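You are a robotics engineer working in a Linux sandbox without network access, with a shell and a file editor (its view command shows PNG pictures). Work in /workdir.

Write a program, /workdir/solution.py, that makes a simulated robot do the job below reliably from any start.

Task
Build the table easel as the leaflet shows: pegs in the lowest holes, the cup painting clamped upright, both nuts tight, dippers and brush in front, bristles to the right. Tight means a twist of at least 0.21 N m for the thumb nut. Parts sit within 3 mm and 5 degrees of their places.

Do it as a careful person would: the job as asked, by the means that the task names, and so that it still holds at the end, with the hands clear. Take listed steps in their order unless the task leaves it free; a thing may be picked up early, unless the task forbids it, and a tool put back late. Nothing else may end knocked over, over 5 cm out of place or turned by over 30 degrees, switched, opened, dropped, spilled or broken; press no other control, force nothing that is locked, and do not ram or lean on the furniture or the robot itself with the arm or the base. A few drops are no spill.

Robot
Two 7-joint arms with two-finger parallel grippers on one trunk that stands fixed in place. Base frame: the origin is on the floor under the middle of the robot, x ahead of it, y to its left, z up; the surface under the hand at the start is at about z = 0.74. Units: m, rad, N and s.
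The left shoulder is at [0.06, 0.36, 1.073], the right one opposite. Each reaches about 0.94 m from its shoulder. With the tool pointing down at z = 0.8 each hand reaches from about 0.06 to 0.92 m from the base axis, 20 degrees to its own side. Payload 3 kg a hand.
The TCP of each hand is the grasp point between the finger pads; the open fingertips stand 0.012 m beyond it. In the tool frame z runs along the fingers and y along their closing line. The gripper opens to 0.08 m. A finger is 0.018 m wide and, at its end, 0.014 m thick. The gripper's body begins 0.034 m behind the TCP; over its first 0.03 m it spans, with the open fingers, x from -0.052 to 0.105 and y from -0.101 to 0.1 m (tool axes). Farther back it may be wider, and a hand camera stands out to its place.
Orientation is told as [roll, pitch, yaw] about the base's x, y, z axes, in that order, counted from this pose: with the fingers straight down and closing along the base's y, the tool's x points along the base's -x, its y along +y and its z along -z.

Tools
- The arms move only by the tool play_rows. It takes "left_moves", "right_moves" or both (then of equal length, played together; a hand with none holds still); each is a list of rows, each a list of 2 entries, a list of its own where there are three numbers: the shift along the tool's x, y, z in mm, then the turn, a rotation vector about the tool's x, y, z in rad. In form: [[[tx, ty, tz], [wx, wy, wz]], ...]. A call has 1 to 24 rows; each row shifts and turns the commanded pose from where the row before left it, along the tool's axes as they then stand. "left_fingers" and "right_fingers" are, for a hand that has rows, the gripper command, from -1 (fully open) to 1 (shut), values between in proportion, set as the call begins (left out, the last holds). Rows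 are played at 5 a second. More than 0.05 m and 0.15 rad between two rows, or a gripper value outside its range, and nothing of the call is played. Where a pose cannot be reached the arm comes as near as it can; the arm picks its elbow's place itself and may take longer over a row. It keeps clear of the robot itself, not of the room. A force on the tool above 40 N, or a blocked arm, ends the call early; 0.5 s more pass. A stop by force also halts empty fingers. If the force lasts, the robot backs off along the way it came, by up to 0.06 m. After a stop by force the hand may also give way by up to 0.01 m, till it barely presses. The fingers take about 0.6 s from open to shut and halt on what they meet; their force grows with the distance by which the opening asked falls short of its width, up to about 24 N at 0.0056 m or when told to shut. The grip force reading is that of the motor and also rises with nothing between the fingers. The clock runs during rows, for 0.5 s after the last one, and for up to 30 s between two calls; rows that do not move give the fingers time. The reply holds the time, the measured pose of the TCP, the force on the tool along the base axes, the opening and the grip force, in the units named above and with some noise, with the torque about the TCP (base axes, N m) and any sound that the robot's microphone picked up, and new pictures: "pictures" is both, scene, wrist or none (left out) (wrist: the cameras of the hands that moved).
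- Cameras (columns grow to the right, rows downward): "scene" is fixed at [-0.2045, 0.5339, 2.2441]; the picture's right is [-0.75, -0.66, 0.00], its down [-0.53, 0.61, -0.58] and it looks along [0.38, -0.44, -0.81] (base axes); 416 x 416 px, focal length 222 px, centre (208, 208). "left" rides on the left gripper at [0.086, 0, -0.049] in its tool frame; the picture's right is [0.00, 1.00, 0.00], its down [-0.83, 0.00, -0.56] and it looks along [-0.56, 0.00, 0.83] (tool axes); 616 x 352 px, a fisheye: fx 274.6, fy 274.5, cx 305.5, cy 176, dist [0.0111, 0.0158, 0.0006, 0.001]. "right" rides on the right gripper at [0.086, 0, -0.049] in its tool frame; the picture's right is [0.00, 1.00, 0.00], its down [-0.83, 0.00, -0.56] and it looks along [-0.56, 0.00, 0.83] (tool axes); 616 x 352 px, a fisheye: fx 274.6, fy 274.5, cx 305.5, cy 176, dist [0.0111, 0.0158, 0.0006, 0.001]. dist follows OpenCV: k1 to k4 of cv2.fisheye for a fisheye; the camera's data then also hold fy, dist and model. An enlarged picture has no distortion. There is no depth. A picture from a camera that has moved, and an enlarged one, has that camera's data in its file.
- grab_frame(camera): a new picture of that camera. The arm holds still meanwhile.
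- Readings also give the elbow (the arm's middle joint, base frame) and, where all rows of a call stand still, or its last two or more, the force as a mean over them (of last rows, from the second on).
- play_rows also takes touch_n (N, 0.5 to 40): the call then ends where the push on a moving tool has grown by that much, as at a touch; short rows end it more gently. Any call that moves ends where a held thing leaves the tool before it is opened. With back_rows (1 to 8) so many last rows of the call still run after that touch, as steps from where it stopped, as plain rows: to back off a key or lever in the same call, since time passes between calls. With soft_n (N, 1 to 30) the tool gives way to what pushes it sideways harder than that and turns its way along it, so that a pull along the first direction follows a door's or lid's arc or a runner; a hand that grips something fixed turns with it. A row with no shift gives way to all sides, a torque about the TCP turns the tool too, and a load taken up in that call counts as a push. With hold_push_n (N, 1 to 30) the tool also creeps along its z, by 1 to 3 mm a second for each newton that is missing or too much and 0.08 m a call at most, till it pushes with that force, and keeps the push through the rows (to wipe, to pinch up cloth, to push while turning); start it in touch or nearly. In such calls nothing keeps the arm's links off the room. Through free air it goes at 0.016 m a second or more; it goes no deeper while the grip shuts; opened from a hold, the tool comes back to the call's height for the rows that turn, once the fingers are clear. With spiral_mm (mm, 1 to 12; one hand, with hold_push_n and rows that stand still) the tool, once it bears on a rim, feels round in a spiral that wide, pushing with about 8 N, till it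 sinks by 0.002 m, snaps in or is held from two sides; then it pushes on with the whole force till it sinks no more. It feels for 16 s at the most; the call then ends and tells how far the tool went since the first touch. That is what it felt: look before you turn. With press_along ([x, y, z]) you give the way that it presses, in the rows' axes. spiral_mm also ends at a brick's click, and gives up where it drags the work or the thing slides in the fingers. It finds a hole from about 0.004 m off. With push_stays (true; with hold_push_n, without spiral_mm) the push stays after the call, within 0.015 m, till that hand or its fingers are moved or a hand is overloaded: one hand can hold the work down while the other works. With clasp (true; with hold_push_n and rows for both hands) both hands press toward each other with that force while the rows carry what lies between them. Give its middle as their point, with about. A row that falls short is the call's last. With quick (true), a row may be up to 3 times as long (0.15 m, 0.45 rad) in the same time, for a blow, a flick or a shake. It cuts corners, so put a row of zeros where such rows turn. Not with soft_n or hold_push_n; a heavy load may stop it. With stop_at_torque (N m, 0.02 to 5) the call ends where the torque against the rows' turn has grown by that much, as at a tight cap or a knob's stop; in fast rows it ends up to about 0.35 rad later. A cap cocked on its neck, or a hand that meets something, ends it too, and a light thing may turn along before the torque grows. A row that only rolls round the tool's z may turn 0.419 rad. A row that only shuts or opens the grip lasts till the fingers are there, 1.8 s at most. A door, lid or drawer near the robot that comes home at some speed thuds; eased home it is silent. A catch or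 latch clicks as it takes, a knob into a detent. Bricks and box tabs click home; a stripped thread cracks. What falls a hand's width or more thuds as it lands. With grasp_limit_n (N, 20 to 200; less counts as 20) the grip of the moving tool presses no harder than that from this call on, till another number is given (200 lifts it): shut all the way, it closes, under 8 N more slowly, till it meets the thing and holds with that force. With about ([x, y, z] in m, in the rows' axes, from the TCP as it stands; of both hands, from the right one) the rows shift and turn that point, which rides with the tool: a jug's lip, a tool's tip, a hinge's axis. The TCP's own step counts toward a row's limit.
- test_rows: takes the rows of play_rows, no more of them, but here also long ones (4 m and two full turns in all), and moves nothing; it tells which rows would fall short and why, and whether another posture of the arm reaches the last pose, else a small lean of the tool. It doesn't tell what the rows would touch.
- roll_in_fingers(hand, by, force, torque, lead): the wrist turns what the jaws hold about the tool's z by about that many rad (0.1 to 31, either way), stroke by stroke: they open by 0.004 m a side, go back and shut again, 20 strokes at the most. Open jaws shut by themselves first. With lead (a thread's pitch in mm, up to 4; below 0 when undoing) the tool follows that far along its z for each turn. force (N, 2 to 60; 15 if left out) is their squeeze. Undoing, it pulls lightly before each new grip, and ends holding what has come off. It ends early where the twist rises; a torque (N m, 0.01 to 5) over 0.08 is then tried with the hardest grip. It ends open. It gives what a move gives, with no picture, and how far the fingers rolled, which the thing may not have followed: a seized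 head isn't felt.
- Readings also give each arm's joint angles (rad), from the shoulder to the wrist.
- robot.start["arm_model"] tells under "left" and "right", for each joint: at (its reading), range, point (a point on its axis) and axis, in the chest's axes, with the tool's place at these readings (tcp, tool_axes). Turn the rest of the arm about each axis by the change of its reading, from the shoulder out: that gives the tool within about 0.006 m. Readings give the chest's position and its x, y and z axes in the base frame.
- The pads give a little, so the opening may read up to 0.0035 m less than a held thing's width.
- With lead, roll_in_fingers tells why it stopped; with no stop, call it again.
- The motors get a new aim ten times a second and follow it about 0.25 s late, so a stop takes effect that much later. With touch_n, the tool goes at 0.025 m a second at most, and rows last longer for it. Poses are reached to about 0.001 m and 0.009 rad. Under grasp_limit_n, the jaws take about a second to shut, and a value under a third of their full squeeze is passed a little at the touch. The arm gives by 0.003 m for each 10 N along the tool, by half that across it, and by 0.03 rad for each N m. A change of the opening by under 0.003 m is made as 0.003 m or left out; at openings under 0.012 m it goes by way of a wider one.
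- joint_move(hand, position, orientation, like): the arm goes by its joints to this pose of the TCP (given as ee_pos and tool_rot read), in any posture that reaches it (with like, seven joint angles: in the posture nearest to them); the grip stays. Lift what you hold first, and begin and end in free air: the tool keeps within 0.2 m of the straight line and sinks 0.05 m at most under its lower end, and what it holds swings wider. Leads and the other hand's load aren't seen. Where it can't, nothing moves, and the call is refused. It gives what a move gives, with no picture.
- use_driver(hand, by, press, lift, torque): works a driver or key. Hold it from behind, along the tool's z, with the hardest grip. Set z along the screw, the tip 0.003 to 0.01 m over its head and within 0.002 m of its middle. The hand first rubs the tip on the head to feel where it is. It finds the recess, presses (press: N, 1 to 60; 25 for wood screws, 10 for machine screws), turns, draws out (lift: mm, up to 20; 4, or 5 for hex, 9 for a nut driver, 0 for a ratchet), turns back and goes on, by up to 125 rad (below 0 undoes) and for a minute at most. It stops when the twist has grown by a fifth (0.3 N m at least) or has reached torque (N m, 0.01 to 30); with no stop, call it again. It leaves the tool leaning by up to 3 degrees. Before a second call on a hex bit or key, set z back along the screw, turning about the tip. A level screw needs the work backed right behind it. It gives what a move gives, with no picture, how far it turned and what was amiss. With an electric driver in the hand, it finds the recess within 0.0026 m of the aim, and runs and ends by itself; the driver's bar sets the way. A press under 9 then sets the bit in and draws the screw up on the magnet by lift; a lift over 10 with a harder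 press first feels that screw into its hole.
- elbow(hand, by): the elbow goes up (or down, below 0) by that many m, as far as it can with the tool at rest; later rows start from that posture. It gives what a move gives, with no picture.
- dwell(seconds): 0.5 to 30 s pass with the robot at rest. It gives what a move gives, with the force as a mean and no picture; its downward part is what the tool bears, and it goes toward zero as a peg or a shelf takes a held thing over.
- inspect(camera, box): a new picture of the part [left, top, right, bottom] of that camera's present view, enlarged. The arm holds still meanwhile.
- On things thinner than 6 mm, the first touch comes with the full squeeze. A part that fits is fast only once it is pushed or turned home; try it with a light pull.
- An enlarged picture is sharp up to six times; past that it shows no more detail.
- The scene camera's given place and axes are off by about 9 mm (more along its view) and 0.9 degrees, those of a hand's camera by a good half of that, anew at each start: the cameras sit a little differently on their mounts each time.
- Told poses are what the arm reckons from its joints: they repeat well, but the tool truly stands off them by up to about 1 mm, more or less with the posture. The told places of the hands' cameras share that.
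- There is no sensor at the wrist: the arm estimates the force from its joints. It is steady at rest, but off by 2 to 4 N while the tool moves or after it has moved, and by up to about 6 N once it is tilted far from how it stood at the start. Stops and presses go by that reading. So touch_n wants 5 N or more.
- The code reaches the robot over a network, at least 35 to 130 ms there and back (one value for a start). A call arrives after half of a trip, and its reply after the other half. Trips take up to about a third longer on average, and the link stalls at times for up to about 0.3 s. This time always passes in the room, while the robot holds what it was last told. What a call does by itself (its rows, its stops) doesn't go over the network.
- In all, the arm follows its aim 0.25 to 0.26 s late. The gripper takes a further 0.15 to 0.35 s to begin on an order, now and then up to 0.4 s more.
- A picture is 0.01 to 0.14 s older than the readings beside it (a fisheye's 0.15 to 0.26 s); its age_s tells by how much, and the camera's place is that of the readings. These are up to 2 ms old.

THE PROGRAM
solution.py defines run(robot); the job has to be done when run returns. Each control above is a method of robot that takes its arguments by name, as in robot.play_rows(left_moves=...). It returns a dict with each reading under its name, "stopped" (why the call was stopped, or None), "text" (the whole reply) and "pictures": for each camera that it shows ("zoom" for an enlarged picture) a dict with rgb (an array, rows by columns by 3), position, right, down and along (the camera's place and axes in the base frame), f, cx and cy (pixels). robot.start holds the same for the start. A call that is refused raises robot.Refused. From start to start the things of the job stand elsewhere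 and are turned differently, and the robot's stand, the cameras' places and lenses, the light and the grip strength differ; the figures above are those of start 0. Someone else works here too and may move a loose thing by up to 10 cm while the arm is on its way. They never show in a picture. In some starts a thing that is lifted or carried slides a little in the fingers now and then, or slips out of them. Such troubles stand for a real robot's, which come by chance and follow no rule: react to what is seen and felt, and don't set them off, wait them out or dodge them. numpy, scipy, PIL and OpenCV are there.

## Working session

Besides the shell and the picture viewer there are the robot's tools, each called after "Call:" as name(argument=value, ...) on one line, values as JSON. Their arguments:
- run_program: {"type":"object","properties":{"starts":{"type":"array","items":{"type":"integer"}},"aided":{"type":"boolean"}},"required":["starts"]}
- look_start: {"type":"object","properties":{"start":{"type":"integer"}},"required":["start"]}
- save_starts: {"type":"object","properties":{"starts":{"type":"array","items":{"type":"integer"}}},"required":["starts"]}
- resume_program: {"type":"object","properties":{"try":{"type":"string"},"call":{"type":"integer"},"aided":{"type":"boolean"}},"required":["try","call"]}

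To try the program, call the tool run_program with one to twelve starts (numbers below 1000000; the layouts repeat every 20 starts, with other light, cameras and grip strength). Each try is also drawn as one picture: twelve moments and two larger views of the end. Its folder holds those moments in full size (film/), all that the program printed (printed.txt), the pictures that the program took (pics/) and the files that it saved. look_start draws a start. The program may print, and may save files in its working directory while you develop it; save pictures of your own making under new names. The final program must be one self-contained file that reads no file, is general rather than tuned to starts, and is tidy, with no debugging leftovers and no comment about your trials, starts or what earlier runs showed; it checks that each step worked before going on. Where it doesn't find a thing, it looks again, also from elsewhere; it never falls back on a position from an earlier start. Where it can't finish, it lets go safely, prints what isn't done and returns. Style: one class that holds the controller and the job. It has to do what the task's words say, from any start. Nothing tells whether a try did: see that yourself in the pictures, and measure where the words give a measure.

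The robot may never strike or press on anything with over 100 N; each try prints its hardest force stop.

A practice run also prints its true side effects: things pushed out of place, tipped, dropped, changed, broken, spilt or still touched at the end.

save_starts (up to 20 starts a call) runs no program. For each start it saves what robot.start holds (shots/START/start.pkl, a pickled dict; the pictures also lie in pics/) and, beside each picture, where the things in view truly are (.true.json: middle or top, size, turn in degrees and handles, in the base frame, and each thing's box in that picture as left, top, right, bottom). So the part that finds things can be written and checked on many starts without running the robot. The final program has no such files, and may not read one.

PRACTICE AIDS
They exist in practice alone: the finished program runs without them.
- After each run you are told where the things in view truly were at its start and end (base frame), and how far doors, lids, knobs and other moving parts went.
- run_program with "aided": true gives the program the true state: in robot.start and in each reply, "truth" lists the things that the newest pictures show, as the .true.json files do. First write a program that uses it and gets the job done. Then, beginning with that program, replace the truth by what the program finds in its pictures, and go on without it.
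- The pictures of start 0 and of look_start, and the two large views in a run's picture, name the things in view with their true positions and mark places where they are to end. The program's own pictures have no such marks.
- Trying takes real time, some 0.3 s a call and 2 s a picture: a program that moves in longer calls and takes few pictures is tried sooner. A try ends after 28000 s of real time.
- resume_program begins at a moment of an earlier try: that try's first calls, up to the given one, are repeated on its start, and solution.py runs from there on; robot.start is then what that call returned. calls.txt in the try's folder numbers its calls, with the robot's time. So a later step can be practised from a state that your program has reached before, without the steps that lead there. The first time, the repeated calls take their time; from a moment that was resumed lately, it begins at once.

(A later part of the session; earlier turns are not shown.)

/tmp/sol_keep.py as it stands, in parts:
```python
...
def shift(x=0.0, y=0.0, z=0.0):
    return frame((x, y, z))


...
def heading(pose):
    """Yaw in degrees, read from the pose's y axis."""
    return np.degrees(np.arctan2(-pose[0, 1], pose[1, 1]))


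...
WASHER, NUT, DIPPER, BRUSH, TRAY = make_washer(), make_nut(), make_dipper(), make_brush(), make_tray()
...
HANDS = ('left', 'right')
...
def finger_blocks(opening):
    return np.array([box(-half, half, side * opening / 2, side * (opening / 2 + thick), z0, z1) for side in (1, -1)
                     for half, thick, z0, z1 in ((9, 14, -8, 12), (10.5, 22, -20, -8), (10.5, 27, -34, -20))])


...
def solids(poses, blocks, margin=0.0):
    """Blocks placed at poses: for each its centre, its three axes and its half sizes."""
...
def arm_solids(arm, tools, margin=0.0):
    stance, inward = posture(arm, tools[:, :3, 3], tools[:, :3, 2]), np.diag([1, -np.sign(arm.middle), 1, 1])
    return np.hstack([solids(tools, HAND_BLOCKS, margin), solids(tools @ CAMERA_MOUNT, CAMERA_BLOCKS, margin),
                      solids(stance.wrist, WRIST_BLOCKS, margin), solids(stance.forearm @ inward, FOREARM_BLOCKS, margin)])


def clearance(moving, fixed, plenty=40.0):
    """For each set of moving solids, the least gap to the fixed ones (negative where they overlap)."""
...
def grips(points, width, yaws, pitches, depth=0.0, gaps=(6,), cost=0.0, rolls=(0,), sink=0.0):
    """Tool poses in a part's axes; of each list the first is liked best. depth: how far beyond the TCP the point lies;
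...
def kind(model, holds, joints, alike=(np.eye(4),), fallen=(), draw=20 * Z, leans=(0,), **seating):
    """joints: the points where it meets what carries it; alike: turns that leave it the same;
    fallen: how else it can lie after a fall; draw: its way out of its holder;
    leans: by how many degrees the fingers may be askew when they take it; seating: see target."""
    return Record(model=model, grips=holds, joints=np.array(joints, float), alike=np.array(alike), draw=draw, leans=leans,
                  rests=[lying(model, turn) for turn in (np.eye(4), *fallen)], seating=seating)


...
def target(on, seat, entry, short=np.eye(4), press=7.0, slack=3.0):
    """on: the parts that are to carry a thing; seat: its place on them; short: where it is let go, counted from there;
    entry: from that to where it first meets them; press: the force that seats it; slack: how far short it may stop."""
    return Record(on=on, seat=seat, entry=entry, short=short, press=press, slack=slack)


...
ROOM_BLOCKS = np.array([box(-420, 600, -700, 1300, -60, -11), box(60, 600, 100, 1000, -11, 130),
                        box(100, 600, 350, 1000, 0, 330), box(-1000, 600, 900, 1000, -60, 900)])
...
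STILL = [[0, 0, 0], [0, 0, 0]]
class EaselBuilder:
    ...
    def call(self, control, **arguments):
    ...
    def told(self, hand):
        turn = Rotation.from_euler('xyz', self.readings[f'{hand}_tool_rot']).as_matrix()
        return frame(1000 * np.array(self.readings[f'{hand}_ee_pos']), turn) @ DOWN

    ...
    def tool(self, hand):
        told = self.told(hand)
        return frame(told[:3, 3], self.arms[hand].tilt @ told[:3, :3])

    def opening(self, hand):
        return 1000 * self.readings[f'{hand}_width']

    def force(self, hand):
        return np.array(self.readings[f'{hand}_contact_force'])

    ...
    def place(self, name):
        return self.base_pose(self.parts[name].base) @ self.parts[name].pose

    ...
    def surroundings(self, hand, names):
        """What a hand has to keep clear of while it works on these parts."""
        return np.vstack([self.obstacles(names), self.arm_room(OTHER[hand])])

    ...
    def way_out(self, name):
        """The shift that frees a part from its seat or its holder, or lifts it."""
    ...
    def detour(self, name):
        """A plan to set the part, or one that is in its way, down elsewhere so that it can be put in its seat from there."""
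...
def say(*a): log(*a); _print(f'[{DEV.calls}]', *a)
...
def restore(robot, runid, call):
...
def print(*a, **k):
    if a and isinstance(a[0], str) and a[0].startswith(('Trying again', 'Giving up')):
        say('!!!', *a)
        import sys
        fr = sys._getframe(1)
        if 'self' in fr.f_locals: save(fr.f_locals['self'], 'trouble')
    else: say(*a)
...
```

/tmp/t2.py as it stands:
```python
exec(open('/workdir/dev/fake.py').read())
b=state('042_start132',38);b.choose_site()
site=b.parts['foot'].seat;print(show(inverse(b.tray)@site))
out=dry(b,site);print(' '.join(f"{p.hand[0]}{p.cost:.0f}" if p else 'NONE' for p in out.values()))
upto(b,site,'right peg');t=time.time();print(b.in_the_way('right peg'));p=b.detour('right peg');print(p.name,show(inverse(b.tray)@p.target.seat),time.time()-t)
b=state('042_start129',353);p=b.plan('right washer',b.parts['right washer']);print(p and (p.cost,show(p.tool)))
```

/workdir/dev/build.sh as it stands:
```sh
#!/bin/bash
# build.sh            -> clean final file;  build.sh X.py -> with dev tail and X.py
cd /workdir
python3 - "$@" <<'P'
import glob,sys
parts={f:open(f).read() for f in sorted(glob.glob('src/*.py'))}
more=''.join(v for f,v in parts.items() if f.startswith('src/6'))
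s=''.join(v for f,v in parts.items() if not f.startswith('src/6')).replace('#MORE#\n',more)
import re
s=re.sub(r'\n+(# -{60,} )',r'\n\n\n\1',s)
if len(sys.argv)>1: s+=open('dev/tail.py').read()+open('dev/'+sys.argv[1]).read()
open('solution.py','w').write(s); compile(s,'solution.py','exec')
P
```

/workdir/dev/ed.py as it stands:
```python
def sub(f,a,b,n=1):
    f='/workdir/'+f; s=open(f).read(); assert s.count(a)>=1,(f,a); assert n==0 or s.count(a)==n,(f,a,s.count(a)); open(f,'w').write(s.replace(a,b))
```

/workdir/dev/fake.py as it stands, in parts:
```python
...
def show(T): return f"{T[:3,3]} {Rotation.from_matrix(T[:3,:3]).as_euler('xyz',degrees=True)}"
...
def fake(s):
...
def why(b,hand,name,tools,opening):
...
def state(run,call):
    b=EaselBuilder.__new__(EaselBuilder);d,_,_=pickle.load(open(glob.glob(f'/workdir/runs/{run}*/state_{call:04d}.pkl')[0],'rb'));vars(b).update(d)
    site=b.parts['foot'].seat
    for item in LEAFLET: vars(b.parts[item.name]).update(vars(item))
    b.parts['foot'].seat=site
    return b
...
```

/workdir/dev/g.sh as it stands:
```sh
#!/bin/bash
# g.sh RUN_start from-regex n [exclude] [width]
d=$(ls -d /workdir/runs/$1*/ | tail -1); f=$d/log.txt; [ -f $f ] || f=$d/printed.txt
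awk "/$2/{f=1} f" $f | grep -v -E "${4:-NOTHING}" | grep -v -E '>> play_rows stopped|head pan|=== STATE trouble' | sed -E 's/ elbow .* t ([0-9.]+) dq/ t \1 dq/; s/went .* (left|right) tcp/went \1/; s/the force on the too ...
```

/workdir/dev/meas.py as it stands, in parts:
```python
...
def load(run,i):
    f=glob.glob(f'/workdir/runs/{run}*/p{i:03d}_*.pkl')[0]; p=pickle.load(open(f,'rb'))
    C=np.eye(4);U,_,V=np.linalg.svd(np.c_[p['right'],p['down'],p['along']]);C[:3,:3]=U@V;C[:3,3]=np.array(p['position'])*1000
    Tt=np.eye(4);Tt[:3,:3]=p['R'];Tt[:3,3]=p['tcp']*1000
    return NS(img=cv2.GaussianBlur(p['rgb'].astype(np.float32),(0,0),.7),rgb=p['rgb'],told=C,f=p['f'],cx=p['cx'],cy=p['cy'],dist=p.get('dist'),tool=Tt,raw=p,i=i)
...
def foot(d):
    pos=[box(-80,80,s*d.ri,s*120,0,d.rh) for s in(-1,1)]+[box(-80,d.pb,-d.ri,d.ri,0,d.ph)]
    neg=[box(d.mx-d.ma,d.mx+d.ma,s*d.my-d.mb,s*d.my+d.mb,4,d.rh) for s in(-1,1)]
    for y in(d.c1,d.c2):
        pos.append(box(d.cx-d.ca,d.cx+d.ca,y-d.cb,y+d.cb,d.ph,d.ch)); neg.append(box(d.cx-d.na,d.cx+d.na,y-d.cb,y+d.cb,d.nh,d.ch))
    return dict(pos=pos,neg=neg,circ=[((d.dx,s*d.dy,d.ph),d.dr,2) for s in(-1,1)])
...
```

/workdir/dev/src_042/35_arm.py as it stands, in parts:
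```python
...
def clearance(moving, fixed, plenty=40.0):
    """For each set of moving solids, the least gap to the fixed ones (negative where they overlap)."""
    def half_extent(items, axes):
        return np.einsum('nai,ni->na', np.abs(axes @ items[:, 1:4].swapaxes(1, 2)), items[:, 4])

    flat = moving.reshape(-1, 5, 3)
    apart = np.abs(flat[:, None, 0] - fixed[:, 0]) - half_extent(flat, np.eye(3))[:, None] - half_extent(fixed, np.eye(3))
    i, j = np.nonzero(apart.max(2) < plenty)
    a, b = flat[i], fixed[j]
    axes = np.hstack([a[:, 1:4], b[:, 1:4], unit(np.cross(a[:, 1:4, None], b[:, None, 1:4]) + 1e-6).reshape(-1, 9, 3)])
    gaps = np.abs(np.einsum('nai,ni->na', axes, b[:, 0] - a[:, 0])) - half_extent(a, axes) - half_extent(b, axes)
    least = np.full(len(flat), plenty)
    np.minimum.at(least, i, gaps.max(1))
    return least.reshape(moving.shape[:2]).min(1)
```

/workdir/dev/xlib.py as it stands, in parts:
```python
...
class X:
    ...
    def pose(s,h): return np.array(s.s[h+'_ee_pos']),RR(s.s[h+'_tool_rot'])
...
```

```bash
cd /workdir; cat > /tmp/t3.py <<'E'
exec(open('/workdir/dev/fake.py').read())
b=state('042_start129',353)
n='right washer'
g=b.parts[n].kind.grips[-1]
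for hand in HANDS:
 for i in (3,4,5,6,7,8,16,17,18):
    a=b.parts[n].kind.alike[i]
    for up in (0,25,55):
        print(hand,i,up,why(b,hand,n,(b.place(n)@a@g.pose@shift(z=-up))[None],g.opening))
E
python3 /tmp/t3.py; cat dev/p1.py; cat dev/x.py | head -30
```

```text
left 3 0 strain 1.20 [(-9.5, 'wrist2', 'clamp'), (-5.5, 'wrist1', 'clamp'), (-2.4, 'body2', 'ledge'), (0.6, 'fing', 'tray')]
left 3 25 strain 1.14 [(-9.2, 'wrist2', 'clamp'), (-5.2, 'wrist1', 'clamp'), (1.8, 'bump', 'clamp'), (6.6, 'body1', 'ledge')]
left 3 55 strain 1.08 [(1.8, 'bump', 'clamp'), (9.2, 'body2', 'clamp')]
left 4 0 strain 1.20 [(-9.5, 'wrist2', 'clamp'), (-5.5, 'wrist1', 'clamp'), (0.6, 'fing', 'tray'), (0.6, 'fing', 'tray')]
left 4 25 strain 1.14 [(-9.2, 'wrist2', 'clamp'), (-5.2, 'wrist1', 'clamp'), (3.8, 'link7', 'clamp')]
left 4 55 strain 1.08 [(3.8, 'link7', 'clamp')]
left 5 0 strain 1.20 [(-9.5, 'wrist2', 'clamp'), (-5.5, 'wrist1', 'clamp'), (0.6, 'fing', 'tray'), (0.6, 'fing', 'tray')]
left 5 25 strain 1.14 [(-9.2, 'wrist2', 'clamp'), (-5.2, 'wrist1', 'clamp'), (7.6, 'link7', 'clamp'), (8.9, 'blackbox', 'ledge')]
left 5 55 strain 1.08 [(7.6, 'link7', 'clamp')]
left 6 0 strain 1.39 [(-9.5, 'wrist2', 'clamp'), (-5.5, 'wrist1', 'clamp'), (0.6, 'fing', 'tray'), (0.6, 'fing', 'tray')]
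left 6 25 strain 1.39 [(-9.2, 'wrist2', 'clamp'), (-5.2, 'wrist1', 'clamp'), (8.7, 'blackbox', 'ledge')]
left 6 55 strain 1.39 []
left 7 0 strain 1.78 [(-9.5, 'wrist2', 'clamp'), (-5.5, 'wrist1', 'clamp'), (-2.5, 'fing', 'left nut'), (0.6, 'fing', 'tray')]
left 7 25 strain 1.78 [(-9.2, 'wrist2', 'clamp'), (-5.2, 'wrist1', 'clamp'), (9.4, 'blackbox', 'ledge')]
left 7 55 strain 1.78 []
left 8 0 strain 1.28 [(-9.5, 'wrist2', 'clamp'), (-5.5, 'wrist1', 'clamp'), (-4.9, 'fing', 'left nut'), (0.6, 'fing', 'tray')]
left 8 25 strain 1.28 [(-9.2, 'wrist2', 'clamp'), (-5.2, 'wrist1', 'clamp'), (8.2, 'blackbox', 'ledge')]
left 8 55 strain 1.28 []
left 16 0 strain 1.20 [(-9.5, 'wrist2', 'clamp'), (-5.5, 'wrist1', 'clamp'), (0.6, 'fing', 'tray'), (0.6, 'fing', 'tray')]
left 16 25 strain 1.14 [(-9.2, 'wrist2', 'clamp'), (-5.2, 'wrist1', 'clamp'), (3.8, 'link7', 'clamp')]
left 16 55 strain 1.08 [(3.8, 'link7', 'clamp')]
left 17 0 strain 1.20 [(-17.3, 'camera', 'ledge'), (-9.5, 'wrist2', 'clamp'), (-7.7, 'camera', 'right upright'), (-5.5, 'wrist1', 'clamp')]
left 17 25 strain 1.14 [(-9.2, 'wrist2', 'clamp'), (-7.6, 'camera', 'right upright'), (-5.2, 'wrist1', 'clamp'), (3.0, 'stalk', 'right upright')]
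left 17 55 strain 1.08 [(-7.6, 'camera', 'right upright'), (3.0, 'stalk', 'right upright'), (7.6, 'link7', 'clamp')]
left 18 0 strain 1.20 [(-20.7, 'camera', 'right upright'), (-16.9, 'camera', 'ledge'), (-9.5, 'wrist2', 'clamp'), (-5.5, 'wrist1', 'clamp')]
left 18 25 strain 1.14 [(-20.8, 'camera', 'right upright'), (-9.2, 'wrist2', 'clamp'), (-5.2, 'wrist1', 'clamp'), (-4.1, 'stalk', 'right upright')]
left 18 55 strain 1.08 [(-20.8, 'camera', 'right upright'), (-4.2, 'stalk', 'right upright'), (1.2, 'camera', 'painting')]
right 3 0 strain 0.08 [(-2.4, 'body2', 'ledge'), (0.6, 'fing', 'tray'), (0.6, 'fing', 'tray'), (6.7, 'body1', 'ledge')]
right 3 25 strain 0.01 [(1.8, 'bump', 'clamp'), (6.6, 'body1', 'ledge')]
right 3 55 strain 0.00 [(1.8, 'bump', 'clamp'), (9.2, 'body2', 'clamp')]
right 4 0 strain 0.08 [(0.6, 'fing', 'tray'), (0.6, 'fing', 'tray'), (3.8, 'link7', 'clamp')]
right 4 25 strain 0.01 [(3.8, 'link7', 'clamp')]
right 4 55 strain 0.00 [(3.8, 'link7', 'clamp')]
right 5 0 strain 0.08 [(0.6, 'fing', 'tray'), (0.6, 'fing', 'tray'), (7.6, 'link7', 'clamp'), (8.9, 'blackbox', 'ledge')]
right 5 25 strain 0.01 [(7.6, 'link7', 'clamp'), (8.9, 'blackbox', 'ledge')]
right 5 55 strain 0.00 [(7.6, 'link7', 'clamp')]
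right 6 0 strain 0.08 [(0.6, 'fing', 'tray'), (0.6, 'fing', 'tray'), (4.6, 'blackbox', 'ledge')]
right 6 25 strain 0.01 [(8.7, 'blackbox', 'ledge')]
right 6 55 strain 0.00 []
right 7 0 strain 0.08 [(-2.5, 'fing', 'left nut'), (0.6, 'fing', 'tray'), (0.6, 'fing', 'tray'), (7.3, 'blackbox', 'ledge')]
right 7 25 strain 0.01 [(9.4, 'blackbox', 'ledge')]
right 7 55 strain 0.00 []
right 8 0 strain 0.08 [(-4.9, 'fing', 'left nut'), (0.6, 'fing', 'tray'), (0.6, 'fing', 'tray'), (5.8, 'blackbox', 'ledge')]
right 8 25 strain 0.01 [(8.2, 'blackbox', 'ledge')]
right 8 55 strain 0.00 []
right 16 0 strain 1.54 [(0.6, 'fing', 'tray'), (0.6, 'fing', 'tray'), (2.6, 'camera', 'ledge'), (3.8, 'link7', 'clamp')]
right 16 25 strain 1.54 [(3.8, 'link7', 'clamp')]
right 16 55 strain 1.54 [(3.8, 'link7', 'clamp')]
right 17 0 strain 1.63 [(-17.3, 'camera', 'ledge'), (-7.7, 'camera', 'right upright'), (0.6, 'fing', 'tray'), (0.6, 'fing', 'tray')]
right 17 25 strain 1.63 [(-7.6, 'camera', 'right upright'), (3.0, 'stalk', 'right upright'), (7.6, 'link7', 'clamp'), (7.7, 'camera', 'ledge')]
right 17 55 strain 1.63 [(-7.6, 'camera', 'right upright'), (3.0, 'stalk', 'right upright'), (7.6, 'link7', 'clamp')]
right 18 0 strain 1.13 [(-20.7, 'camera', 'right upright'), (-16.9, 'camera', 'ledge'), (-4.1, 'stalk', 'right upright'), (0.3, 'camera', 'painting')]
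right 18 25 strain 1.13 [(-20.8, 'camera', 'right upright'), (-4.1, 'stalk', 'right upright'), (0.7, 'camera', 'painting'), (8.1, 'camera', 'ledge')]
right 18 55 strain 1.13 [(-20.8, 'camera', 'right upright'), (-4.2, 'stalk', 'right upright'), (1.2, 'camera', 'painting')]
def run(robot):
    b = EaselBuilder(Proxy(robot)); b.survey(); b.choose_site()
    z = (112, 118, 106)[int(np.asarray(robot.start['pictures']['left']['rgb'], np.int64).sum()) % 3]
    KINDS['painting'].grips = grips([(0, y, z) for y in (0, 15, -15, 30, -30)], 4, (90, -90), (0, 10, -10, 20, -20), depth=2, gaps=(12,))
    with b.supposing():
        for n, p in b.parts.items():
            plan = b.plan(n, p)
            if n == 'painting': break
            b.set_place(n, b.seat(p), None)
    say('variant', z, os.getcwd(), plan and (plan.cost, show(plan.tool @ DOWN)))
    plan.grip.width = 7
    _sf = b.set_fingers
    def sf(h, o): _sf(h, o); say('fingers', o, b.opening(h), b.readings[h + '_grasp_force'], b.force(h))
    b.set_fingers = sf
    b.check_grip = lambda h: None
    b.take(plan); say('lifted', b.opening('right'), b.force('right'))
    before = b.parts['painting'].pose.copy()
    b.travel('right', frame((680, -60, 1000)) @ frame(turn=(b.tray @ plan.grip.pose)[:3, :3]))
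    d = spread((3, 1, 6), (0.3, 4, 0.4), inverse(before)); views = []
    for k in range(2):
        views.append(b.look(b.extent('painting'), (320,), (15, 30, 45), ['painting'], 30, unlike=views))
        seen, d = b.observe(['painting'], d, views[-1])
        say(seen, 'slid', as_six(b.parts['painting'].pose @ inverse(before)) * [1, 1, 1, 57.3, 57.3, 57.3], b.opening('right'))
def run(robot): whole(robot)
```

```bash
cd /workdir; cat > /tmp/t3.py <<'E'
exec(open('/workdir/dev/fake.py').read())
b=state('042_start129',353)
n='right washer';hand='right'
g=b.parts[n].kind.grips[-1]
fixed=b.surroundings(hand,[n])
tools=b.place(n)@b.parts[n].kind.alike@g.pose
print(clearance(arm_solids(b.arms[hand],tools),fixed,14))
print(clearance(solids(tools,finger_blocks(g.opening)),fixed,3))
print(b.way_out(n), b.missed)
print(clearance(solids(tools,finger_blocks(g.opening)),solids(b.tray,TRAY.blocks)[0],3))
print(clearance(solids(tools,finger_blocks(g.opening)),solids(b.tray,ROOM_BLOCKS)[0],3))
E
python3 /tmp/t3.py
```

```text
[-21 -19  -7  -2   3   7   4   7   5   4  -5 -23 -21 -19  -7  -2   2 -17 -20 -16   0   4  -5 -23]
[ 0  0  0  0  0  0  0 -2 -4 -5 -2  0  0  0  0  0  0  0  0 -2 -4 -5 -2  0]
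[ 0.  0. 30.] []
[0 0 0 0 0 0 0 0 0 0 0 0 0 0 0 0 0 0 0 0 0 0 0 0]
[3 3 3 3 3 3 3 3 3 3 3 3 3 3 3 3 3 3 3 3 3 3 3 3]
```

```bash
cd /workdir; python3 - <<'E'
exec(open('/workdir/dev/ed.py').read())
sub('src/35_arm.py','least = np.full(len(flat), plenty)','least = np.full(len(flat), float(plenty))')
E
python3 /tmp/t2.py; cat /tmp/t1.py; dev/g.sh 042_start131 'TAKE left nut' 90 'went|fit v|obs '
```

```text
[-215.  290.    0.] [ 0.  0. 30.]
l1 l9 l2 r37 r13 l9 r13 l1 l4 r2 r9 r2 r4 r0 r0 l8
set()
right peg [-100.5   169.13    7.  ] [ 0.  0. 60.] 16.403926134109497
None
import sys
exec(open('/workdir/dev/fake.py').read())
for s in eval(sys.argv[1]):
    b=fake(s);t=time.time();b.choose_site();site=b.parts['foot'].seat;t=time.time()-t
    out=dry(b,site)
    print(s,show(inverse(b.tray)@site),'t%.0f'%t,' '.join(f"{p.hand[0]}{p.cost:.0f}" if p else 'NONE' for p in out.values()),flush=True)
[413] TAKE left nut right 2.3 [ 715.25 -239.95 769.76] [ 0. -15. -45.] opening 40
[417] play right {'right_fingers': 0.0} to [ 710.59 -234.81 799.03] err [-0.29 0.51 0.37] [ 7.05 7.01 -0.92] F [ 1.8 -0.7 -1.3] w 39.8
[418] play right {'touch_n': 7} to [ 715.87 -240.12 769.98] err [0.23 0.42 0.62] [ 7.05 7.01 -0.92] F [ 1.1 0.8 -0.6] w 39.8
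[419] fingers right 0 26.9 30.1 F [ 1.1 0.6 -0.7]
[420] play right {} to [ 715.87 -240.12 799.98] err [-0.47 0.42 0.12] [ 7.05 7.01 -0.92] F [ 0.5 -0.5 -1.9] w 26.9
[420] PUT left nut
[425] play right {} to [ 656.89 131.12 1028.52] err [-0.29 0.28 0.28] [-0.8 3.94 -4.17] F [ 1.4 0.4 -0.4] w 26.9
[426] gap [2.43 2.24 0.99] off [-0.33 0.85 23.43]
[428] gap [0.44 0.54 0.87] off [-0.01 0.86 23.45]
[430] gap [0.32 0.53 0.81] off [ 0.14 0.71 23.5 ]
[430] INHAND left nut [-0.34 0.26 -0.03 -0.05 -0.51 0.05]
[431] play right {} to [ 657.03 130.72 1026.41] err [-0.53 -0.22 0.29] [ 1.14 2.24 -3.37] F [ 1. -0.1 -1.4] w 26.9
[432] slide right {} by [ 0.55 0.28 -4.28] left [ 0.15 0.28 -0.08] F [ 1.3 -0.2 -0.2] w 26.9
[433] slide right {'touch_n': 6} by [ 0.18 0.31 -9.08] left [-0.02 -0.29 0.42] F [ 2. 0.5 -0.4] w 26.9
[434] slide right {'touch_n': 7.0} by [ 0.01 -0.27 -7.08] left [-0.49 -0.77 -4.28] F [2.1 0.4 6.1] w 26.9
[435] slide right {} by [-0.01 -0.01 2.25] left [0.09 0.09 2.25] F [2.1 0.8 3.1] w 26.9
[436] slide right {} by [-0. -0. 1.35] left [0.6 0.5 1.05] F [1.9 1.3 2.2] w 26.9
[437] fingers right 40 40.2 0.0 F [1.4 0.5 0.4]
[438] slide right {} by [ 0.04 -0.32 32.91] left [ 0.14 -0.42 -0.89] F [ 0.9 0.5 -0.2] w 40.2
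[442] play left {'left_fingers': 0.0} to [ 658.83 132.71 1012.27] err [ 0.57 -0.01 -0.37] [-1.95 -1.09 1. ] F [-0.2 0.2 0.3] w 40.2
[443] >> roll_in_fingers fingers rolled: 17.0
[443] >> roll_in_fingers strokes: 7
[444] play left {'left_fingers': 0.0} to [ 658.83 132.71 1009.56] err [-0.73 -0.41 0.34] [-1.03 -2.34 -0.06] F [0.4 2.7 1. ] w 39.8
[445] >> roll_in_fingers fingers rolled: 17.0
[445] >> roll_in_fingers strokes: 7
[446] play left {'left_fingers': 0.0} to [ 658.83 132.71 1006.86] err [-0.03 0.09 0.14] [-2.6 0.9 0.08] F [0.5 0.1 1.5] w 41.7
[447] >> roll_in_fingers fingers rolled: 9.791
[447] >> roll_in_fingers strokes: 4
[447] >> roll_in_fingers stopped: the grip shut on nothing
[447] STOP the grip shut on nothing
[448] play left {} to [ 659.2 133.6 1040.1] err [-1. -0.2 -0.6] [0. 0. 0.] F [ 0.8 -0.6 -0.9] w 0.0
[448] !!! Trying again: the left nut does not get tight.
[451] fingers left 80.0 80.0 0.1 F [-0.9 1. 2. ]
[452] gap [3.83 3.22 3.17] off [-0.12 -0.18 5.12]
[454] gap [3.83 3.22 3.17] off [-0.12 -0.18 5.12]
[456] gap [3.83 3.22 3.17] off [-0.12 -0.18 5.12]
[458] !!! Trying again: the left nut is not where it was put.
[458] SEEK left nut [658.83 132.71 992.39] [ 0.08 -0.21 30.68]
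[462] detect [0.35 0.34 0.32 0.3 0.24 0.15]
[462] detect [0.37 0.31 0.28 0.28 0.26 0.16]
[462] found left nut NOT
[464] detect [0.35 0.33 0.28 0.28 0.27 0.22]
[464] detect [0.35 0.33 0.3 0.24 0.23 0.19]
[464] found left nut NOT
[466] detect [0.33 0.32 0.31 0.31 0.28 0.25]
[466] detect [0.34 0.34 0.33 0.3 0.27 0.26]
[466] found left nut NOT
[468] detect [0.37 0.34 0.33 0.33 0.32 0.25]
[468] detect [0.37 0.36 0.35 0.35 0.32 0.26]
[468] found left nut NOT
[471] detect [0.28 0.25 0.25 0.24 0.24 0.22]
[471] detect [0.28 0.27 0.25 0.22 0.21 0.19]
[471] found left nut NOT
[473] detect [0.35 0.3 0.28 0.22 0.21 0.19]
[473] detect [0.4 0.29 0.25 0.23 0.23 0.2 ]
[473] found left nut NOT
[475] fingers right 80.0 80.0 0.1 F [ 1.2 -1.2 -0.6]
[476] detect [0.37 0.33 0.33 0.32 0.32 0.3 ]
[476] detect [0.36 0.33 0.32 0.31 0.31 0.28]
[476] found left nut NOT
[478] detect [0.27 0.25 0.23 0.23 0.21 0.16]
[478] detect [0.25 0.25 0.23 0.22 0.22 0.19]
[478] found left nut NOT
[480] detect [0.4 0.33 0.32 0.31 0.28 0.28]
[480] detect [0.43 0.31 0.3 0.29 0.29 0.28]
[480] found left nut NOT
[482] detect [0.29 0.28 0.27 0.27 0.27 0.25]
[482] detect [0.29 0.26 0.26 0.25 0.24 0.22]
[482] found left nut NOT
[484] detect [0.36 0.36 0.33 0.32 0.31 0.28]
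[484] detect [0.36 0.35 0.35 0.33 0.32 0.31]
[484] found left nut NOT
[486] detect [0.38 0.36 0.35 0.34 0.31 0.3 ]
[486] detect [0.39 0.32 0.31 0.3 0.3 0.29]
[486] found left nut NOT
[486] !!! Trying again: the left nut was not found.
[486] SEEK left nut [658.83 132.71 992.39] [ 0.08 -0.21 30.68]
[491] detect [0.4 0.36 0.35 0.34 0.32 0.24]
[491] detect [0.41 0.39 0.37 0.35 0.32 0.27]
[491] found left nut NOT
[494] detect [0.32 0.27 0.27 0.27 0.25 0.18]
[494] detect [0.34 0.29 0.26 0.25 0.25 0.18]
[494] found left nut NOT
[496] detect [0.33 0.28 0.28 0.26 0.26 0.24]
[496] detect [0.28 0.27 0.27 0.26 0.25 0.24]
[496] found left nut NOT
[499] detect [0.32 0.31 0.31 0.31 0.28 0.22]
[499] detect [0.32 0.3 0.3 0.29 0.29 0.25]
[499] found left nut NOT
[501] detect [0.29 0.26 0.26 0.25 0.24 0.17]
```

```bash
cd /workdir; ls runs/042_start119 | grep -v -E 'state_|^v[0-9]'; tail -5 runs/042_start119/printed.txt; for d in runs/042_* runs/040_*; do echo $d $(grep -E 'roll_in_fingers (stopped|fingers rolled)' $d/log.txt | sed -E 's/.*(rolled|stopped): //' | tr '\n' '|' | cut -c1-400); done
```

```text
calls.txt
film
film.png
log.txt
pics
printed.txt
solution.py
[247] !!! Trying again: the clamp slipped out of the fingers.
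[379] !!! Trying again: the left washer stopped 10 mm short.
[556] The easel is built.
runs/042_start119 17.0|16.232|5.585|the twist at the wrist rose to the torque asked for|17.0|17.0|3.979|the twist at the wrist rose to the torque asked for|
runs/042_start120 17.0|17.0|3.176|the twist at the wrist rose to the torque asked for|17.0|17.0|3.176|the twist at the wrist rose to the torque asked for|
runs/042_start121 17.0|16.232|5.131|the twist at the wrist rose to the torque asked for|17.0|17.0|3.718|the twist at the wrist rose to the torque asked for|
runs/042_start122 17.0|16.232|15.708|0.035|the twist at the wrist rose to the torque asked for|17.0|17.0|4.067|the twist at the wrist rose to the torque asked for|
runs/042_start123 17.0|16.406|4.555|the twist at the wrist rose to the torque asked for|17.0|17.0|16.93|0.017|the twist at the wrist rose to the torque asked for|
runs/042_start125 17.0|17.0|4.084|the twist at the wrist rose to the torque asked for|17.0|17.0|3.176|the twist at the wrist rose to the torque asked for|
runs/042_start129
runs/042_start130 17.0|16.232|4.904|the twist at the wrist rose to the torque asked for|17.0|17.0|3.578|the twist at the wrist rose to the torque asked for|
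runs/042_start131 17.0|16.406|7.679|the twist at the wrist rose to the torque asked for|17.0|17.0|9.791|the grip shut on nothing|
runs/042_start132
runs/042_start133 17.0|16.406|4.747|the twist at the wrist rose to the torque asked for|17.0|17.0|3.718|the twist at the wrist rose to the torque asked for|
runs/042_start136 17.0|16.232|15.708|0.035|the twist at the wrist rose to the torque asked for|17.0|17.0|3.351|the twist at the wrist rose to the torque asked for|
runs/040_start42 17.0|16.232|4.538|the twist at the wrist rose to the torque asked for|17.0|17.0|3.176|the twist at the wrist rose to the torque asked for|
runs/040_start44 17.0|16.232|4.555|the twist at the wrist rose to the torque asked for|17.0|17.0|3.718|the twist at the wrist rose to the torque asked for|
runs/040_start46 17.0|16.232|15.708|12.566|0.698|the twist at the wrist rose to the torque asked for|17.0|17.0|8.727|the twist at the wrist rose to the torque asked for|
runs/040_start47 17.0|16.406|15.708|15.708|0.035|the twist at the wrist rose to the torque asked for|17.0|17.0|16.93|0.576|the twist at the wrist rose to the torque asked for|
runs/040_start48 17.0|16.232|4.538|the twist at the wrist rose to the torque asked for|17.0|17.0|3.718|the twist at the wrist rose to the torque asked for|
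runs/040_start50
runs/040_start51
runs/040_start52
runs/040_start54 17.0|15.708|4.992|the twist at the wrist rose to the torque asked for|17.0|17.0|3.718|the twist at the wrist rose to the torque asked for|
runs/040_start55 17.0|16.232|5.027|the twist at the wrist rose to the torque asked for|17.0|17.0|3.578|the twist at the wrist rose to the torque asked for|
runs/040_start57 17.0|16.406|8.57|the twist at the wrist rose to the torque asked for|17.0|17.0|3.578|the twist at the wrist rose to the torque asked for|
runs/040_start58 17.0|16.232|4.573|the twist at the wrist rose to the torque asked for|17.0|17.0|9.076|the twist at the wrist rose to the torque asked for|
```

```bash
cd /workdir; cat > /tmp/t3.py <<'E'
exec(open('/workdir/dev/fake.py').read())
b=state('042_start129',353)
t=time.time();p=b.detour('right washer');print(p.name,p.hand,p.cost,show(p.tool),show(p.target.seat),time.time()-t)
E
python3 /tmp/t3.py
```

```text
right washer right 25.416946507824235 [739.87 -58.44 764.6 ] [-180.    0. -120.] [ 793.63 -215.2   762.  ] [ 0.    0.   -0.04] 0.46067094802856445
```

```bash
cd /workdir; python3 - <<'E'
import json
for t in json.load(open('shots/0/pics/000_right.true.json'))['things']:
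    if 'nut' in t['name'] or 'foot' in t['name']: print(t)
E
sed -n 440,450p runs/042_start131/calls.txt | cut -c1-200; ls runs/042_start131/state*; cat dev/e5.py | head -40; grep -n "roll" dev/e*.py | head
```

```text
{'name': 'easel foot', 'centre': [0.7, 0.122, 0.771], 'size': [0.24, 0.16, 0.039], 'yaw': -139.0, 'tilt': 0, 'foot_top_z': [0.752, 0.791], 'box': [394, 59, 519, 222]}
{'name': 'thumb nut', 'centre': [0.716, -0.094, 0.76], 'size': [0.028, 0.028, 0.016], 'yaw': -90.0, 'tilt': 0, 'foot_top_z': [0.752, 0.768], 'box': [339, 148, 357, 166]}
{'name': 'thumb nut', 'centre': [0.716, -0.154, 0.76], 'size': [0.028, 0.028, 0.016], 'yaw': -90.0, 'tilt': 0, 'foot_top_z': [0.752, 0.768], 'box': [302, 147, 320, 165]}
440 962.4 s joint_move
441 962.5 s inspect
442 964.8 s play_rows
443 1028.2 s roll_in_fingers
444 1029.1 s play_rows
445 1092.8 s roll_in_fingers
446 1093.8 s play_rows
447 1150.7 s roll_in_fingers
448 1152.3 s play_rows
449 1155.9 s joint_move
450 1156.9 s play_rows
runs/042_start131/state_0037.pkl
runs/042_start131/state_0056.pkl
runs/042_start131/state_0089.pkl
runs/042_start131/state_0116.pkl
runs/042_start131/state_0147.pkl
runs/042_start131/state_0177.pkl
runs/042_start131/state_0218.pkl
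runs/042_start131/state_0246.pkl
runs/042_start131/state_0286.pkl
runs/042_start131/state_0311.pkl
runs/042_start131/state_0341.pkl
runs/042_start131/state_0367.pkl
runs/042_start131/state_0375.pkl
runs/042_start131/state_0413.pkl
runs/042_start131/state_0448.pkl
runs/042_start131/state_0458.pkl
runs/042_start131/state_0486.pkl
runs/042_start131/state_0517.pkl
runs/042_start131/state_0546.pkl
runs/042_start131/state_0575.pkl
runs/042_start131/state_0606.pkl
runs/042_start131/state_0636.pkl
def run(robot):
    x=X(robot); h='right'
    np.set_printoptions(precision=2,suppress=True,linewidth=200)
    def rows(rs,**kw): return x.up(robot.play_rows(**{h+'_moves':rs},**kw))
    R=ori(0,-20)
    x.lookat(h,[.716,-.124,.768],.2,R); x.up(robot.dwell(seconds=1))
    P,R=x.pose(h); ref={}
    def err(tag,C):
        x.up(robot.dwell(seconds=.5))
        z=x.up(robot.inspect(camera=h,box=[245,116,365,236]))['pictures']['zoom']
        g=cv2.cvtColor(z['rgb'],cv2.COLOR_RGB2GRAY).astype(np.float32)
        if not ref: ref.update(g=g,p=np.array(z['position']),A=np.c_[z['right'],z['down'],z['along']])
        W=np.eye(2,3,dtype=np.float32); s,_=cv2.phaseCorrelate(ref['g'],g); W[:,2]=s
        _,W=cv2.findTransformECC(ref['g'],g,W,cv2.MOTION_AFFINE)
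        c=np.array([z['cx'],z['cy']]); seen=-(W@np.r_[c,1]-c)/z['f']*200
        A=np.c_[z['right'],z['down'],z['along']]
        told=ref['A'].T@(np.array(z['position'])-ref['p'])*1000
        print(tag,'cmd',ref['A'].T@R@C,'told',told,Rot.from_matrix(ref['A'].T@A).as_rotvec()*1000,'seen',seen,'scale %.2f'%((np.sqrt(np.linalg.det(W[:,:2]))-1)*200),x.s[h+'_joint angles'])
    C=np.zeros(3); err('arr',C)
    for d in [(0,.3,0)]*7+[(0,-.3,0)]*4+[(.4,0,0)]*5+[(0,0,2)]*2+[(0,0,-2)]*2:
        rows([[list(d),[0,0,0]]]); C=C+d; err(str(d),C)
    for k in range(4):
        rows([[[0,0,0],[0,0,.002]]]); err('rot',C)
dev/e3.py:12:        for yaw,pitch,roll,d in [(0,0,0,.3),(30,0,0,.3),(30,20,0,.3),(30,-15,0,.3),(30,0,20,.3),(30,0,-20,.3),(75,5,0,.3),(110,10,0,.28),(-20,10,0,.3),(-50,10,0,.27),(30,10,0,.4),(30,10,0,.22)]:
dev/e3.py:13:            x.lookat(h,F,d,ori(sg*yaw,pitch,roll)); x.up(robot.dwell(seconds=1)); x.show(h); x.zoomat(h,F,0.3,'foot')
```

```bash
cd /workdir; cat > dev/n1.py <<'E'
def run(robot):
    b = restore(robot, '042_start131', 413); h = 'left'
    for k, a in b.arms.items(): a.aim = b.told(k)
    def truth():
        r = b.call('grab_frame', camera=h); t = r['truth']; t = t['things'] if isinstance(t, dict) else t
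        nuts = sorted([x for x in t if x['name'] == 'thumb nut'], key=lambda x: -x['centre'][1]); foot = [x for x in t if x['name'] == 'easel foot']
        return f"nut {nuts[0]['centre']} {nuts[0]['yaw']} foot {foot and (foot[0]['centre'], foot[0]['yaw'])}"
    def tz(): return b.readings[h + '_ft_torque'][2]
    def roll(**k):
        r = b.call('roll_in_fingers', hand=h, lead=1 if k['by'] > 0 else -1, **k); b.arms[h].aim = b.told(h)
        say('roll', k, r['fingers rolled'], r['stopped'], 't', r['time_s'], b.tool(h)[:3, 3], f'{heading(b.tool(h)):.1f}', truth()); return r
    def manual(n, d, back=True):
        b.call('play_rows', left_moves=[STILL], left_fingers=1); b.call('dwell', seconds=1); t0 = tz()
        say('gripped', b.opening(h), b.readings[h + '_grasp_force'], t0, truth())
        for k in range(n):
            b.call('play_rows', left_moves=[[[0, 0, 0], [0, 0, d]], STILL, STILL, STILL, STILL])
            say(f'  turn {heading(b.tool(h)):.1f} tz {tz():.3f} ({tz() - t0:.3f}) F', b.force(h), truth())
        b.call('play_rows', left_moves=[STILL], left_fingers=0); b.call('dwell', seconds=1); say('opened', tz(), truth())
    say(truth(), b.tool(h)[:3, 3])
    for k in range(4):
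        if roll(by=2.4, force=15, torque=0.10)['stopped']: break
    manual(24, 0.04)
E
dev/build.sh n1.py
```

```text
(no output)
```

Call:
resume_program(try="042_start131", call=446, aided=true)

```text
start 131: the program ran to its end; ended at 1180 s after 59 calls; force stops 0; side effects: none; picture: runs/043_start131/film.png
truly, at the start (base frame, m): easel foot middle [0.793, -0.035, 0.771], turned -1.0 degrees; easel upright middle [0.88, 0.397, 0.877], turned -90.0 degrees; ledge peg middle [0.808, -0.163, 0.768], turned -90.0 degrees; thick washer middle [0.808, -0.293, 0.763], turned -90.0 degrees; small steel dipper middle [0.723, -0.294, 0.767], turned -90.0 degrees; easel upright middle [0.88, 0.297, 0.877], turned -90.0 degrees; ledge peg middle [0.808, -0.223, 0.768], turned -90.0 degrees; thick washer middle [0.808, -0.353, 0.763], turned -90.0 degrees; small steel dipper middle [0.723, -0.354, 0.767], turned -90.0 degrees; dark easel ledge middle [0.647, 0.254, 0.763], turned 9.0 degrees; small cup painting middle [0.893, -0.263, 0.817], turned -90.0 degrees; easel clamp bar middle [0.74, 0.454, 0.761], turned -89.0 degrees; easel head rail middle [0.813, 0.332, 0.758], turned -90.0 degrees; black study brush middle [0.643, -0.254, 0.768], turned -90.0 degrees; thumb nut middle [0.706, -0.156, 0.76], turned 26.0 degrees; thumb nut middle [0.718, -0.241, 0.76], turned -99.0 degrees
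truly, at the end (base frame, m): easel foot middle [0.681, 0.03, 0.771], turned -59.0 degrees; easel upright middle [0.66, 0.134, 0.878], turned 121.0 degrees; thick washer middle [0.76, -0.038, 0.984], turned -105.0 degrees; small steel dipper middle [0.723, -0.294, 0.767], turned -90.0 degrees; easel upright middle [0.761, -0.038, 0.877], turned -59.0 degrees; thick washer middle [0.659, 0.134, 0.984], turned -40.0 degrees; small steel dipper middle [0.723, -0.354, 0.767], turned -90.0 degrees; dark easel ledge middle [0.702, 0.042, 0.818], turned -59.0 degrees; small cup painting middle [0.692, 0.037, 0.876], turned -59.0 degrees; easel clamp bar middle [0.703, 0.043, 0.943], turned -59.0 degrees; easel head rail middle [0.71, 0.047, 0.977], turned -60.0 degrees; black study brush middle [0.643, -0.254, 0.768], turned -90.0 degrees; thumb nut middle [0.76, -0.038, 0.994], turned -5.0 degrees; thumb nut middle [0.659, 0.133, 0.994], turned -14.0 degrees; easel work board middle [0.766, 0.036, 0.76], turned -90.0 degrees
.100 (0.250) F [-0.8  1.3  2.3] nut [0.658, 0.133, 0.994] -7.0 foot ([0.681, 0.03, 0.771], -59.0)
[433]   turn -146.4 tz 0.090 (0.240) F [-0.2  2.6  1.4] nut [0.658, 0.133, 0.994] -9.0 foot ([0.681, 0.03, 0.771], -59.0)
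[435]   turn -148.7 tz 0.100 (0.250) F [0.8 3.5 3.4] nut [0.658, 0.133, 0.994] -11.0 foot ([0.681, 0.03, 0.771], -59.0)
[437]   turn -150.9 tz 0.040 (0.190) F [3.6 0.2 1.4] nut [0.658, 0.133, 0.994] -13.0 foot ([0.681, 0.03, 0.771], -59.0)
[439]   turn -153.2 tz 0.140 (0.290) F [1.1 1.6 0.2] nut [0.658, 0.133, 0.994] -13.0 foot ([0.681, 0.03, 0.771], -59.0)
[441]   turn -155.6 tz 0.260 (0.410) F [ 2.   0.3 -0.1] nut [0.659, 0.133, 0.994] -13.0 foot ([0.681, 0.03, 0.771], -59.0)
[443]   turn -157.6 tz 0.040 (0.190) F [-0.5  1.4  0.8] nut [0.659, 0.133, 0.994] -13.0 foot ([0.681, 0.03, 0.771], -59.0)
[445]   turn -160.1 tz -0.040 (0.110) F [1.6 1.7 1.9] nut [0.659, 0.133, 0.994] -13.0 foot ([0.681, 0.03, 0.771], -59.0)
[447]   turn -162.3 tz 0.130 (0.280) F [0.8 0.6 1.2] nut [0.659, 0.133, 0.994] -13.0 foot ([0.681, 0.03, 0.771], -59.0)
[449]   turn -164.6 tz 0.090 (0.240) F [1.6 1.7 1. ] nut [0.659, 0.133, 0.994] -14.0 foot ([0.681, 0.03, 0.771], -59.0)
[451]   turn -166.9 tz -0.020 (0.130) F [0.3 0.  2.3] nut [0.659, 0.133, 0.994] -14.0 foot ([0.681, 0.03, 0.771], -59.0)
[453]   turn -169.3 tz -0.180 (-0.030) F [-2.6  3.6  1.2] nut [0.659, 0.133, 0.994] -14.0 foot ([0.681, 0.03, 0.771], -59.0)
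[455]   turn -171.9 tz -0.180 (-0.030) F [-0.1  1.6  3. ] nut [0.659, 0.133, 0.994] -14.0 foot ([0.681, 0.03, 0.771], -59.0)
[457]   turn -174.2 tz -0.200 (-0.050) F [2.1 1.7 1.3] nut [0.659, 0.133, 0.994] -14.0 foot ([0.681, 0.03, 0.771], -59.0)
[459]   turn -176.5 tz -0.080 (0.070) F [-0.6  4.5  1. ] nut [0.659, 0.133, 0.994] -14.0 foot ([0.681, 0.03, 0.771], -59.0)
[461]   turn -178.5 tz -0.030 (0.120) F [1.  4.6 0.9] nut [0.659, 0.133, 0.994] -14.0 foot ([0.681, 0.03, 0.771], -59.0)
[463]   turn 179.5 tz 0.100 (0.250) F [ 0.3  1.2 -0.2] nut [0.659, 0.133, 0.994] -14.0 foot ([0.681, 0.03, 0.771], -59.0)
[465]   turn 177.1 tz 0.310 (0.460) F [-1.3  4.1  2.3] nut [0.659, 0.133, 0.994] -14.0 foot ([0.681, 0.03, 0.771], -59.0)
[467]   turn 175.0 tz 0.200 (0.350) F [-0.3  4.8  2. ] nut [0.659, 0.133, 0.994] -14.0 foot ([0.681, 0.03, 0.771], -59.0)
[469]   turn 172.6 tz -0.040 (0.110) F [-0.2  1.9  1.7] nut [0.659, 0.133, 0.994] -14.0 foot ([0.681, 0.03, 0.771], -59.0)
[472] opened -0.22 nut [0.659, 0.133, 0.994] -14.0 foot ([0.681, 0.03, 0.771], -59.0)
```

```bash
cd /workdir; cat runs/043_start131/printed.txt | cut -c1-220
```

```text
[414] nut [0.659, 0.133, 0.995] -148.0 foot ([0.681, 0.03, 0.771], -59.0) [ 658.6  132.9 1007.1]
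[416] roll {'by': 2.4, 'force': 15, 'torque': 0.1} 2.409 None t 1109.2 [ 658.5  132.7 1006.8] 118.3 nut [0.659, 0.132, 0.994] 74.0 foot ([0.681, 0.03, 0.771], -59.0)
[418] roll {'by': 2.4, 'force': 15, 'torque': 0.1} 1.1 the twist at the wrist rose to the torque asked for t 1132.4 [ 658.2  132.4 1006.2] -133.2 nut [0.658, 0.133, 0.994] 2.0 foot ([0.681, 0.03, 0.771], -59.0)
[421] gripped 26.5 29.8 -0.15 nut [0.658, 0.133, 0.994] 2.0 foot ([0.681, 0.03, 0.771], -59.0)
[423]   turn -134.9 tz -0.100 (0.050) F [2.1 1.9 0.1] nut [0.658, 0.133, 0.994] 0.0 foot ([0.681, 0.03, 0.771], -59.0)
[425]   turn -137.2 tz -0.010 (0.140) F [-1.4  1.9  0.4] nut [0.658, 0.133, 0.994] -2.0 foot ([0.681, 0.03, 0.771], -59.0)
[427]   turn -139.5 tz 0.110 (0.260) F [1.4 0.6 3.5] nut [0.658, 0.133, 0.994] -4.0 foot ([0.681, 0.03, 0.771], -59.0)
[429]   turn -141.5 tz 0.170 (0.320) F [1.1 2.5 1.3] nut [0.658, 0.133, 0.994] -5.0 foot ([0.681, 0.03, 0.771], -59.0)
[431]   turn -143.9 tz 0.100 (0.250) F [-0.8  1.3  2.3] nut [0.658, 0.133, 0.994] -7.0 foot ([0.681, 0.03, 0.771], -59.0)
[433]   turn -146.4 tz 0.090 (0.240) F [-0.2  2.6  1.4] nut [0.658, 0.133, 0.994] -9.0 foot ([0.681, 0.03, 0.771], -59.0)
[435]   turn -148.7 tz 0.100 (0.250) F [0.8 3.5 3.4] nut [0.658, 0.133, 0.994] -11.0 foot ([0.681, 0.03, 0.771], -59.0)
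[437]   turn -150.9 tz 0.040 (0.190) F [3.6 0.2 1.4] nut [0.658, 0.133, 0.994] -13.0 foot ([0.681, 0.03, 0.771], -59.0)
[439]   turn -153.2 tz 0.140 (0.290) F [1.1 1.6 0.2] nut [0.658, 0.133, 0.994] -13.0 foot ([0.681, 0.03, 0.771], -59.0)
[441]   turn -155.6 tz 0.260 (0.410) F [ 2.   0.3 -0.1] nut [0.659, 0.133, 0.994] -13.0 foot ([0.681, 0.03, 0.771], -59.0)
[443]   turn -157.6 tz 0.040 (0.190) F [-0.5  1.4  0.8] nut [0.659, 0.133, 0.994] -13.0 foot ([0.681, 0.03, 0.771], -59.0)
[445]   turn -160.1 tz -0.040 (0.110) F [1.6 1.7 1.9] nut [0.659, 0.133, 0.994] -13.0 foot ([0.681, 0.03, 0.771], -59.0)
[447]   turn -162.3 tz 0.130 (0.280) F [0.8 0.6 1.2] nut [0.659, 0.133, 0.994] -13.0 foot ([0.681, 0.03, 0.771], -59.0)
[449]   turn -164.6 tz 0.090 (0.240) F [1.6 1.7 1. ] nut [0.659, 0.133, 0.994] -14.0 foot ([0.681, 0.03, 0.771], -59.0)
[451]   turn -166.9 tz -0.020 (0.130) F [0.3 0.  2.3] nut [0.659, 0.133, 0.994] -14.0 foot ([0.681, 0.03, 0.771], -59.0)
[453]   turn -169.3 tz -0.180 (-0.030) F [-2.6  3.6  1.2] nut [0.659, 0.133, 0.994] -14.0 foot ([0.681, 0.03, 0.771], -59.0)
[455]   turn -171.9 tz -0.180 (-0.030) F [-0.1  1.6  3. ] nut [0.659, 0.133, 0.994] -14.0 foot ([0.681, 0.03, 0.771], -59.0)
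[457]   turn -174.2 tz -0.200 (-0.050) F [2.1 1.7 1.3] nut [0.659, 0.133, 0.994] -14.0 foot ([0.681, 0.03, 0.771], -59.0)
[459]   turn -176.5 tz -0.080 (0.070) F [-0.6  4.5  1. ] nut [0.659, 0.133, 0.994] -14.0 foot ([0.681, 0.03, 0.771], -59.0)
[461]   turn -178.5 tz -0.030 (0.120) F [1.  4.6 0.9] nut [0.659, 0.133, 0.994] -14.0 foot ([0.681, 0.03, 0.771], -59.0)
[463]   turn 179.5 tz 0.100 (0.250) F [ 0.3  1.2 -0.2] nut [0.659, 0.133, 0.994] -14.0 foot ([0.681, 0.03, 0.771], -59.0)
[465]   turn 177.1 tz 0.310 (0.460) F [-1.3  4.1  2.3] nut [0.659, 0.133, 0.994] -14.0 foot ([0.681, 0.03, 0.771], -59.0)
[467]   turn 175.0 tz 0.200 (0.350) F [-0.3  4.8  2. ] nut [0.659, 0.133, 0.994] -14.0 foot ([0.681, 0.03, 0.771], -59.0)
[469]   turn 172.6 tz -0.040 (0.110) F [-0.2  1.9  1.7] nut [0.659, 0.133, 0.994] -14.0 foot ([0.681, 0.03, 0.771], -59.0)
[472] opened -0.22 nut [0.659, 0.133, 0.994] -14.0 foot ([0.681, 0.03, 0.771], -59.0)
```

```bash
cd /workdir; python3 - <<'E'
s=open('dev/n1.py').read()
s=s[:s.index("    say(truth(), b.tool")]+'''    say(truth(), b.tool(h)[:3, 3])
    for k in range(4):
        if roll(by=2.4, force=15, torque=0.085)['stopped']: break
    for tq in (0.12, 0.15, 0.18, 0.21, 0.23, 0.25, 0.27, 0.29): roll(by=0.6, force=15, torque=tq)
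    for tq in (0.21, 0.23, 0.25, 0.27):
        b.call('play_rows', left_moves=[STILL], left_fingers=1)
        b.call('play_rows', left_moves=[[[0, 0, -0.02], [0, 0, -0.1]]] * 9)
        b.call('play_rows', left_moves=[STILL], left_fingers=0); say('undone', truth())
        roll(by=3, force=15, torque=tq)
'''
open('dev/n1.py','w').write(s)
E
dev/build.sh n1.py
```

```text
(no output)
```

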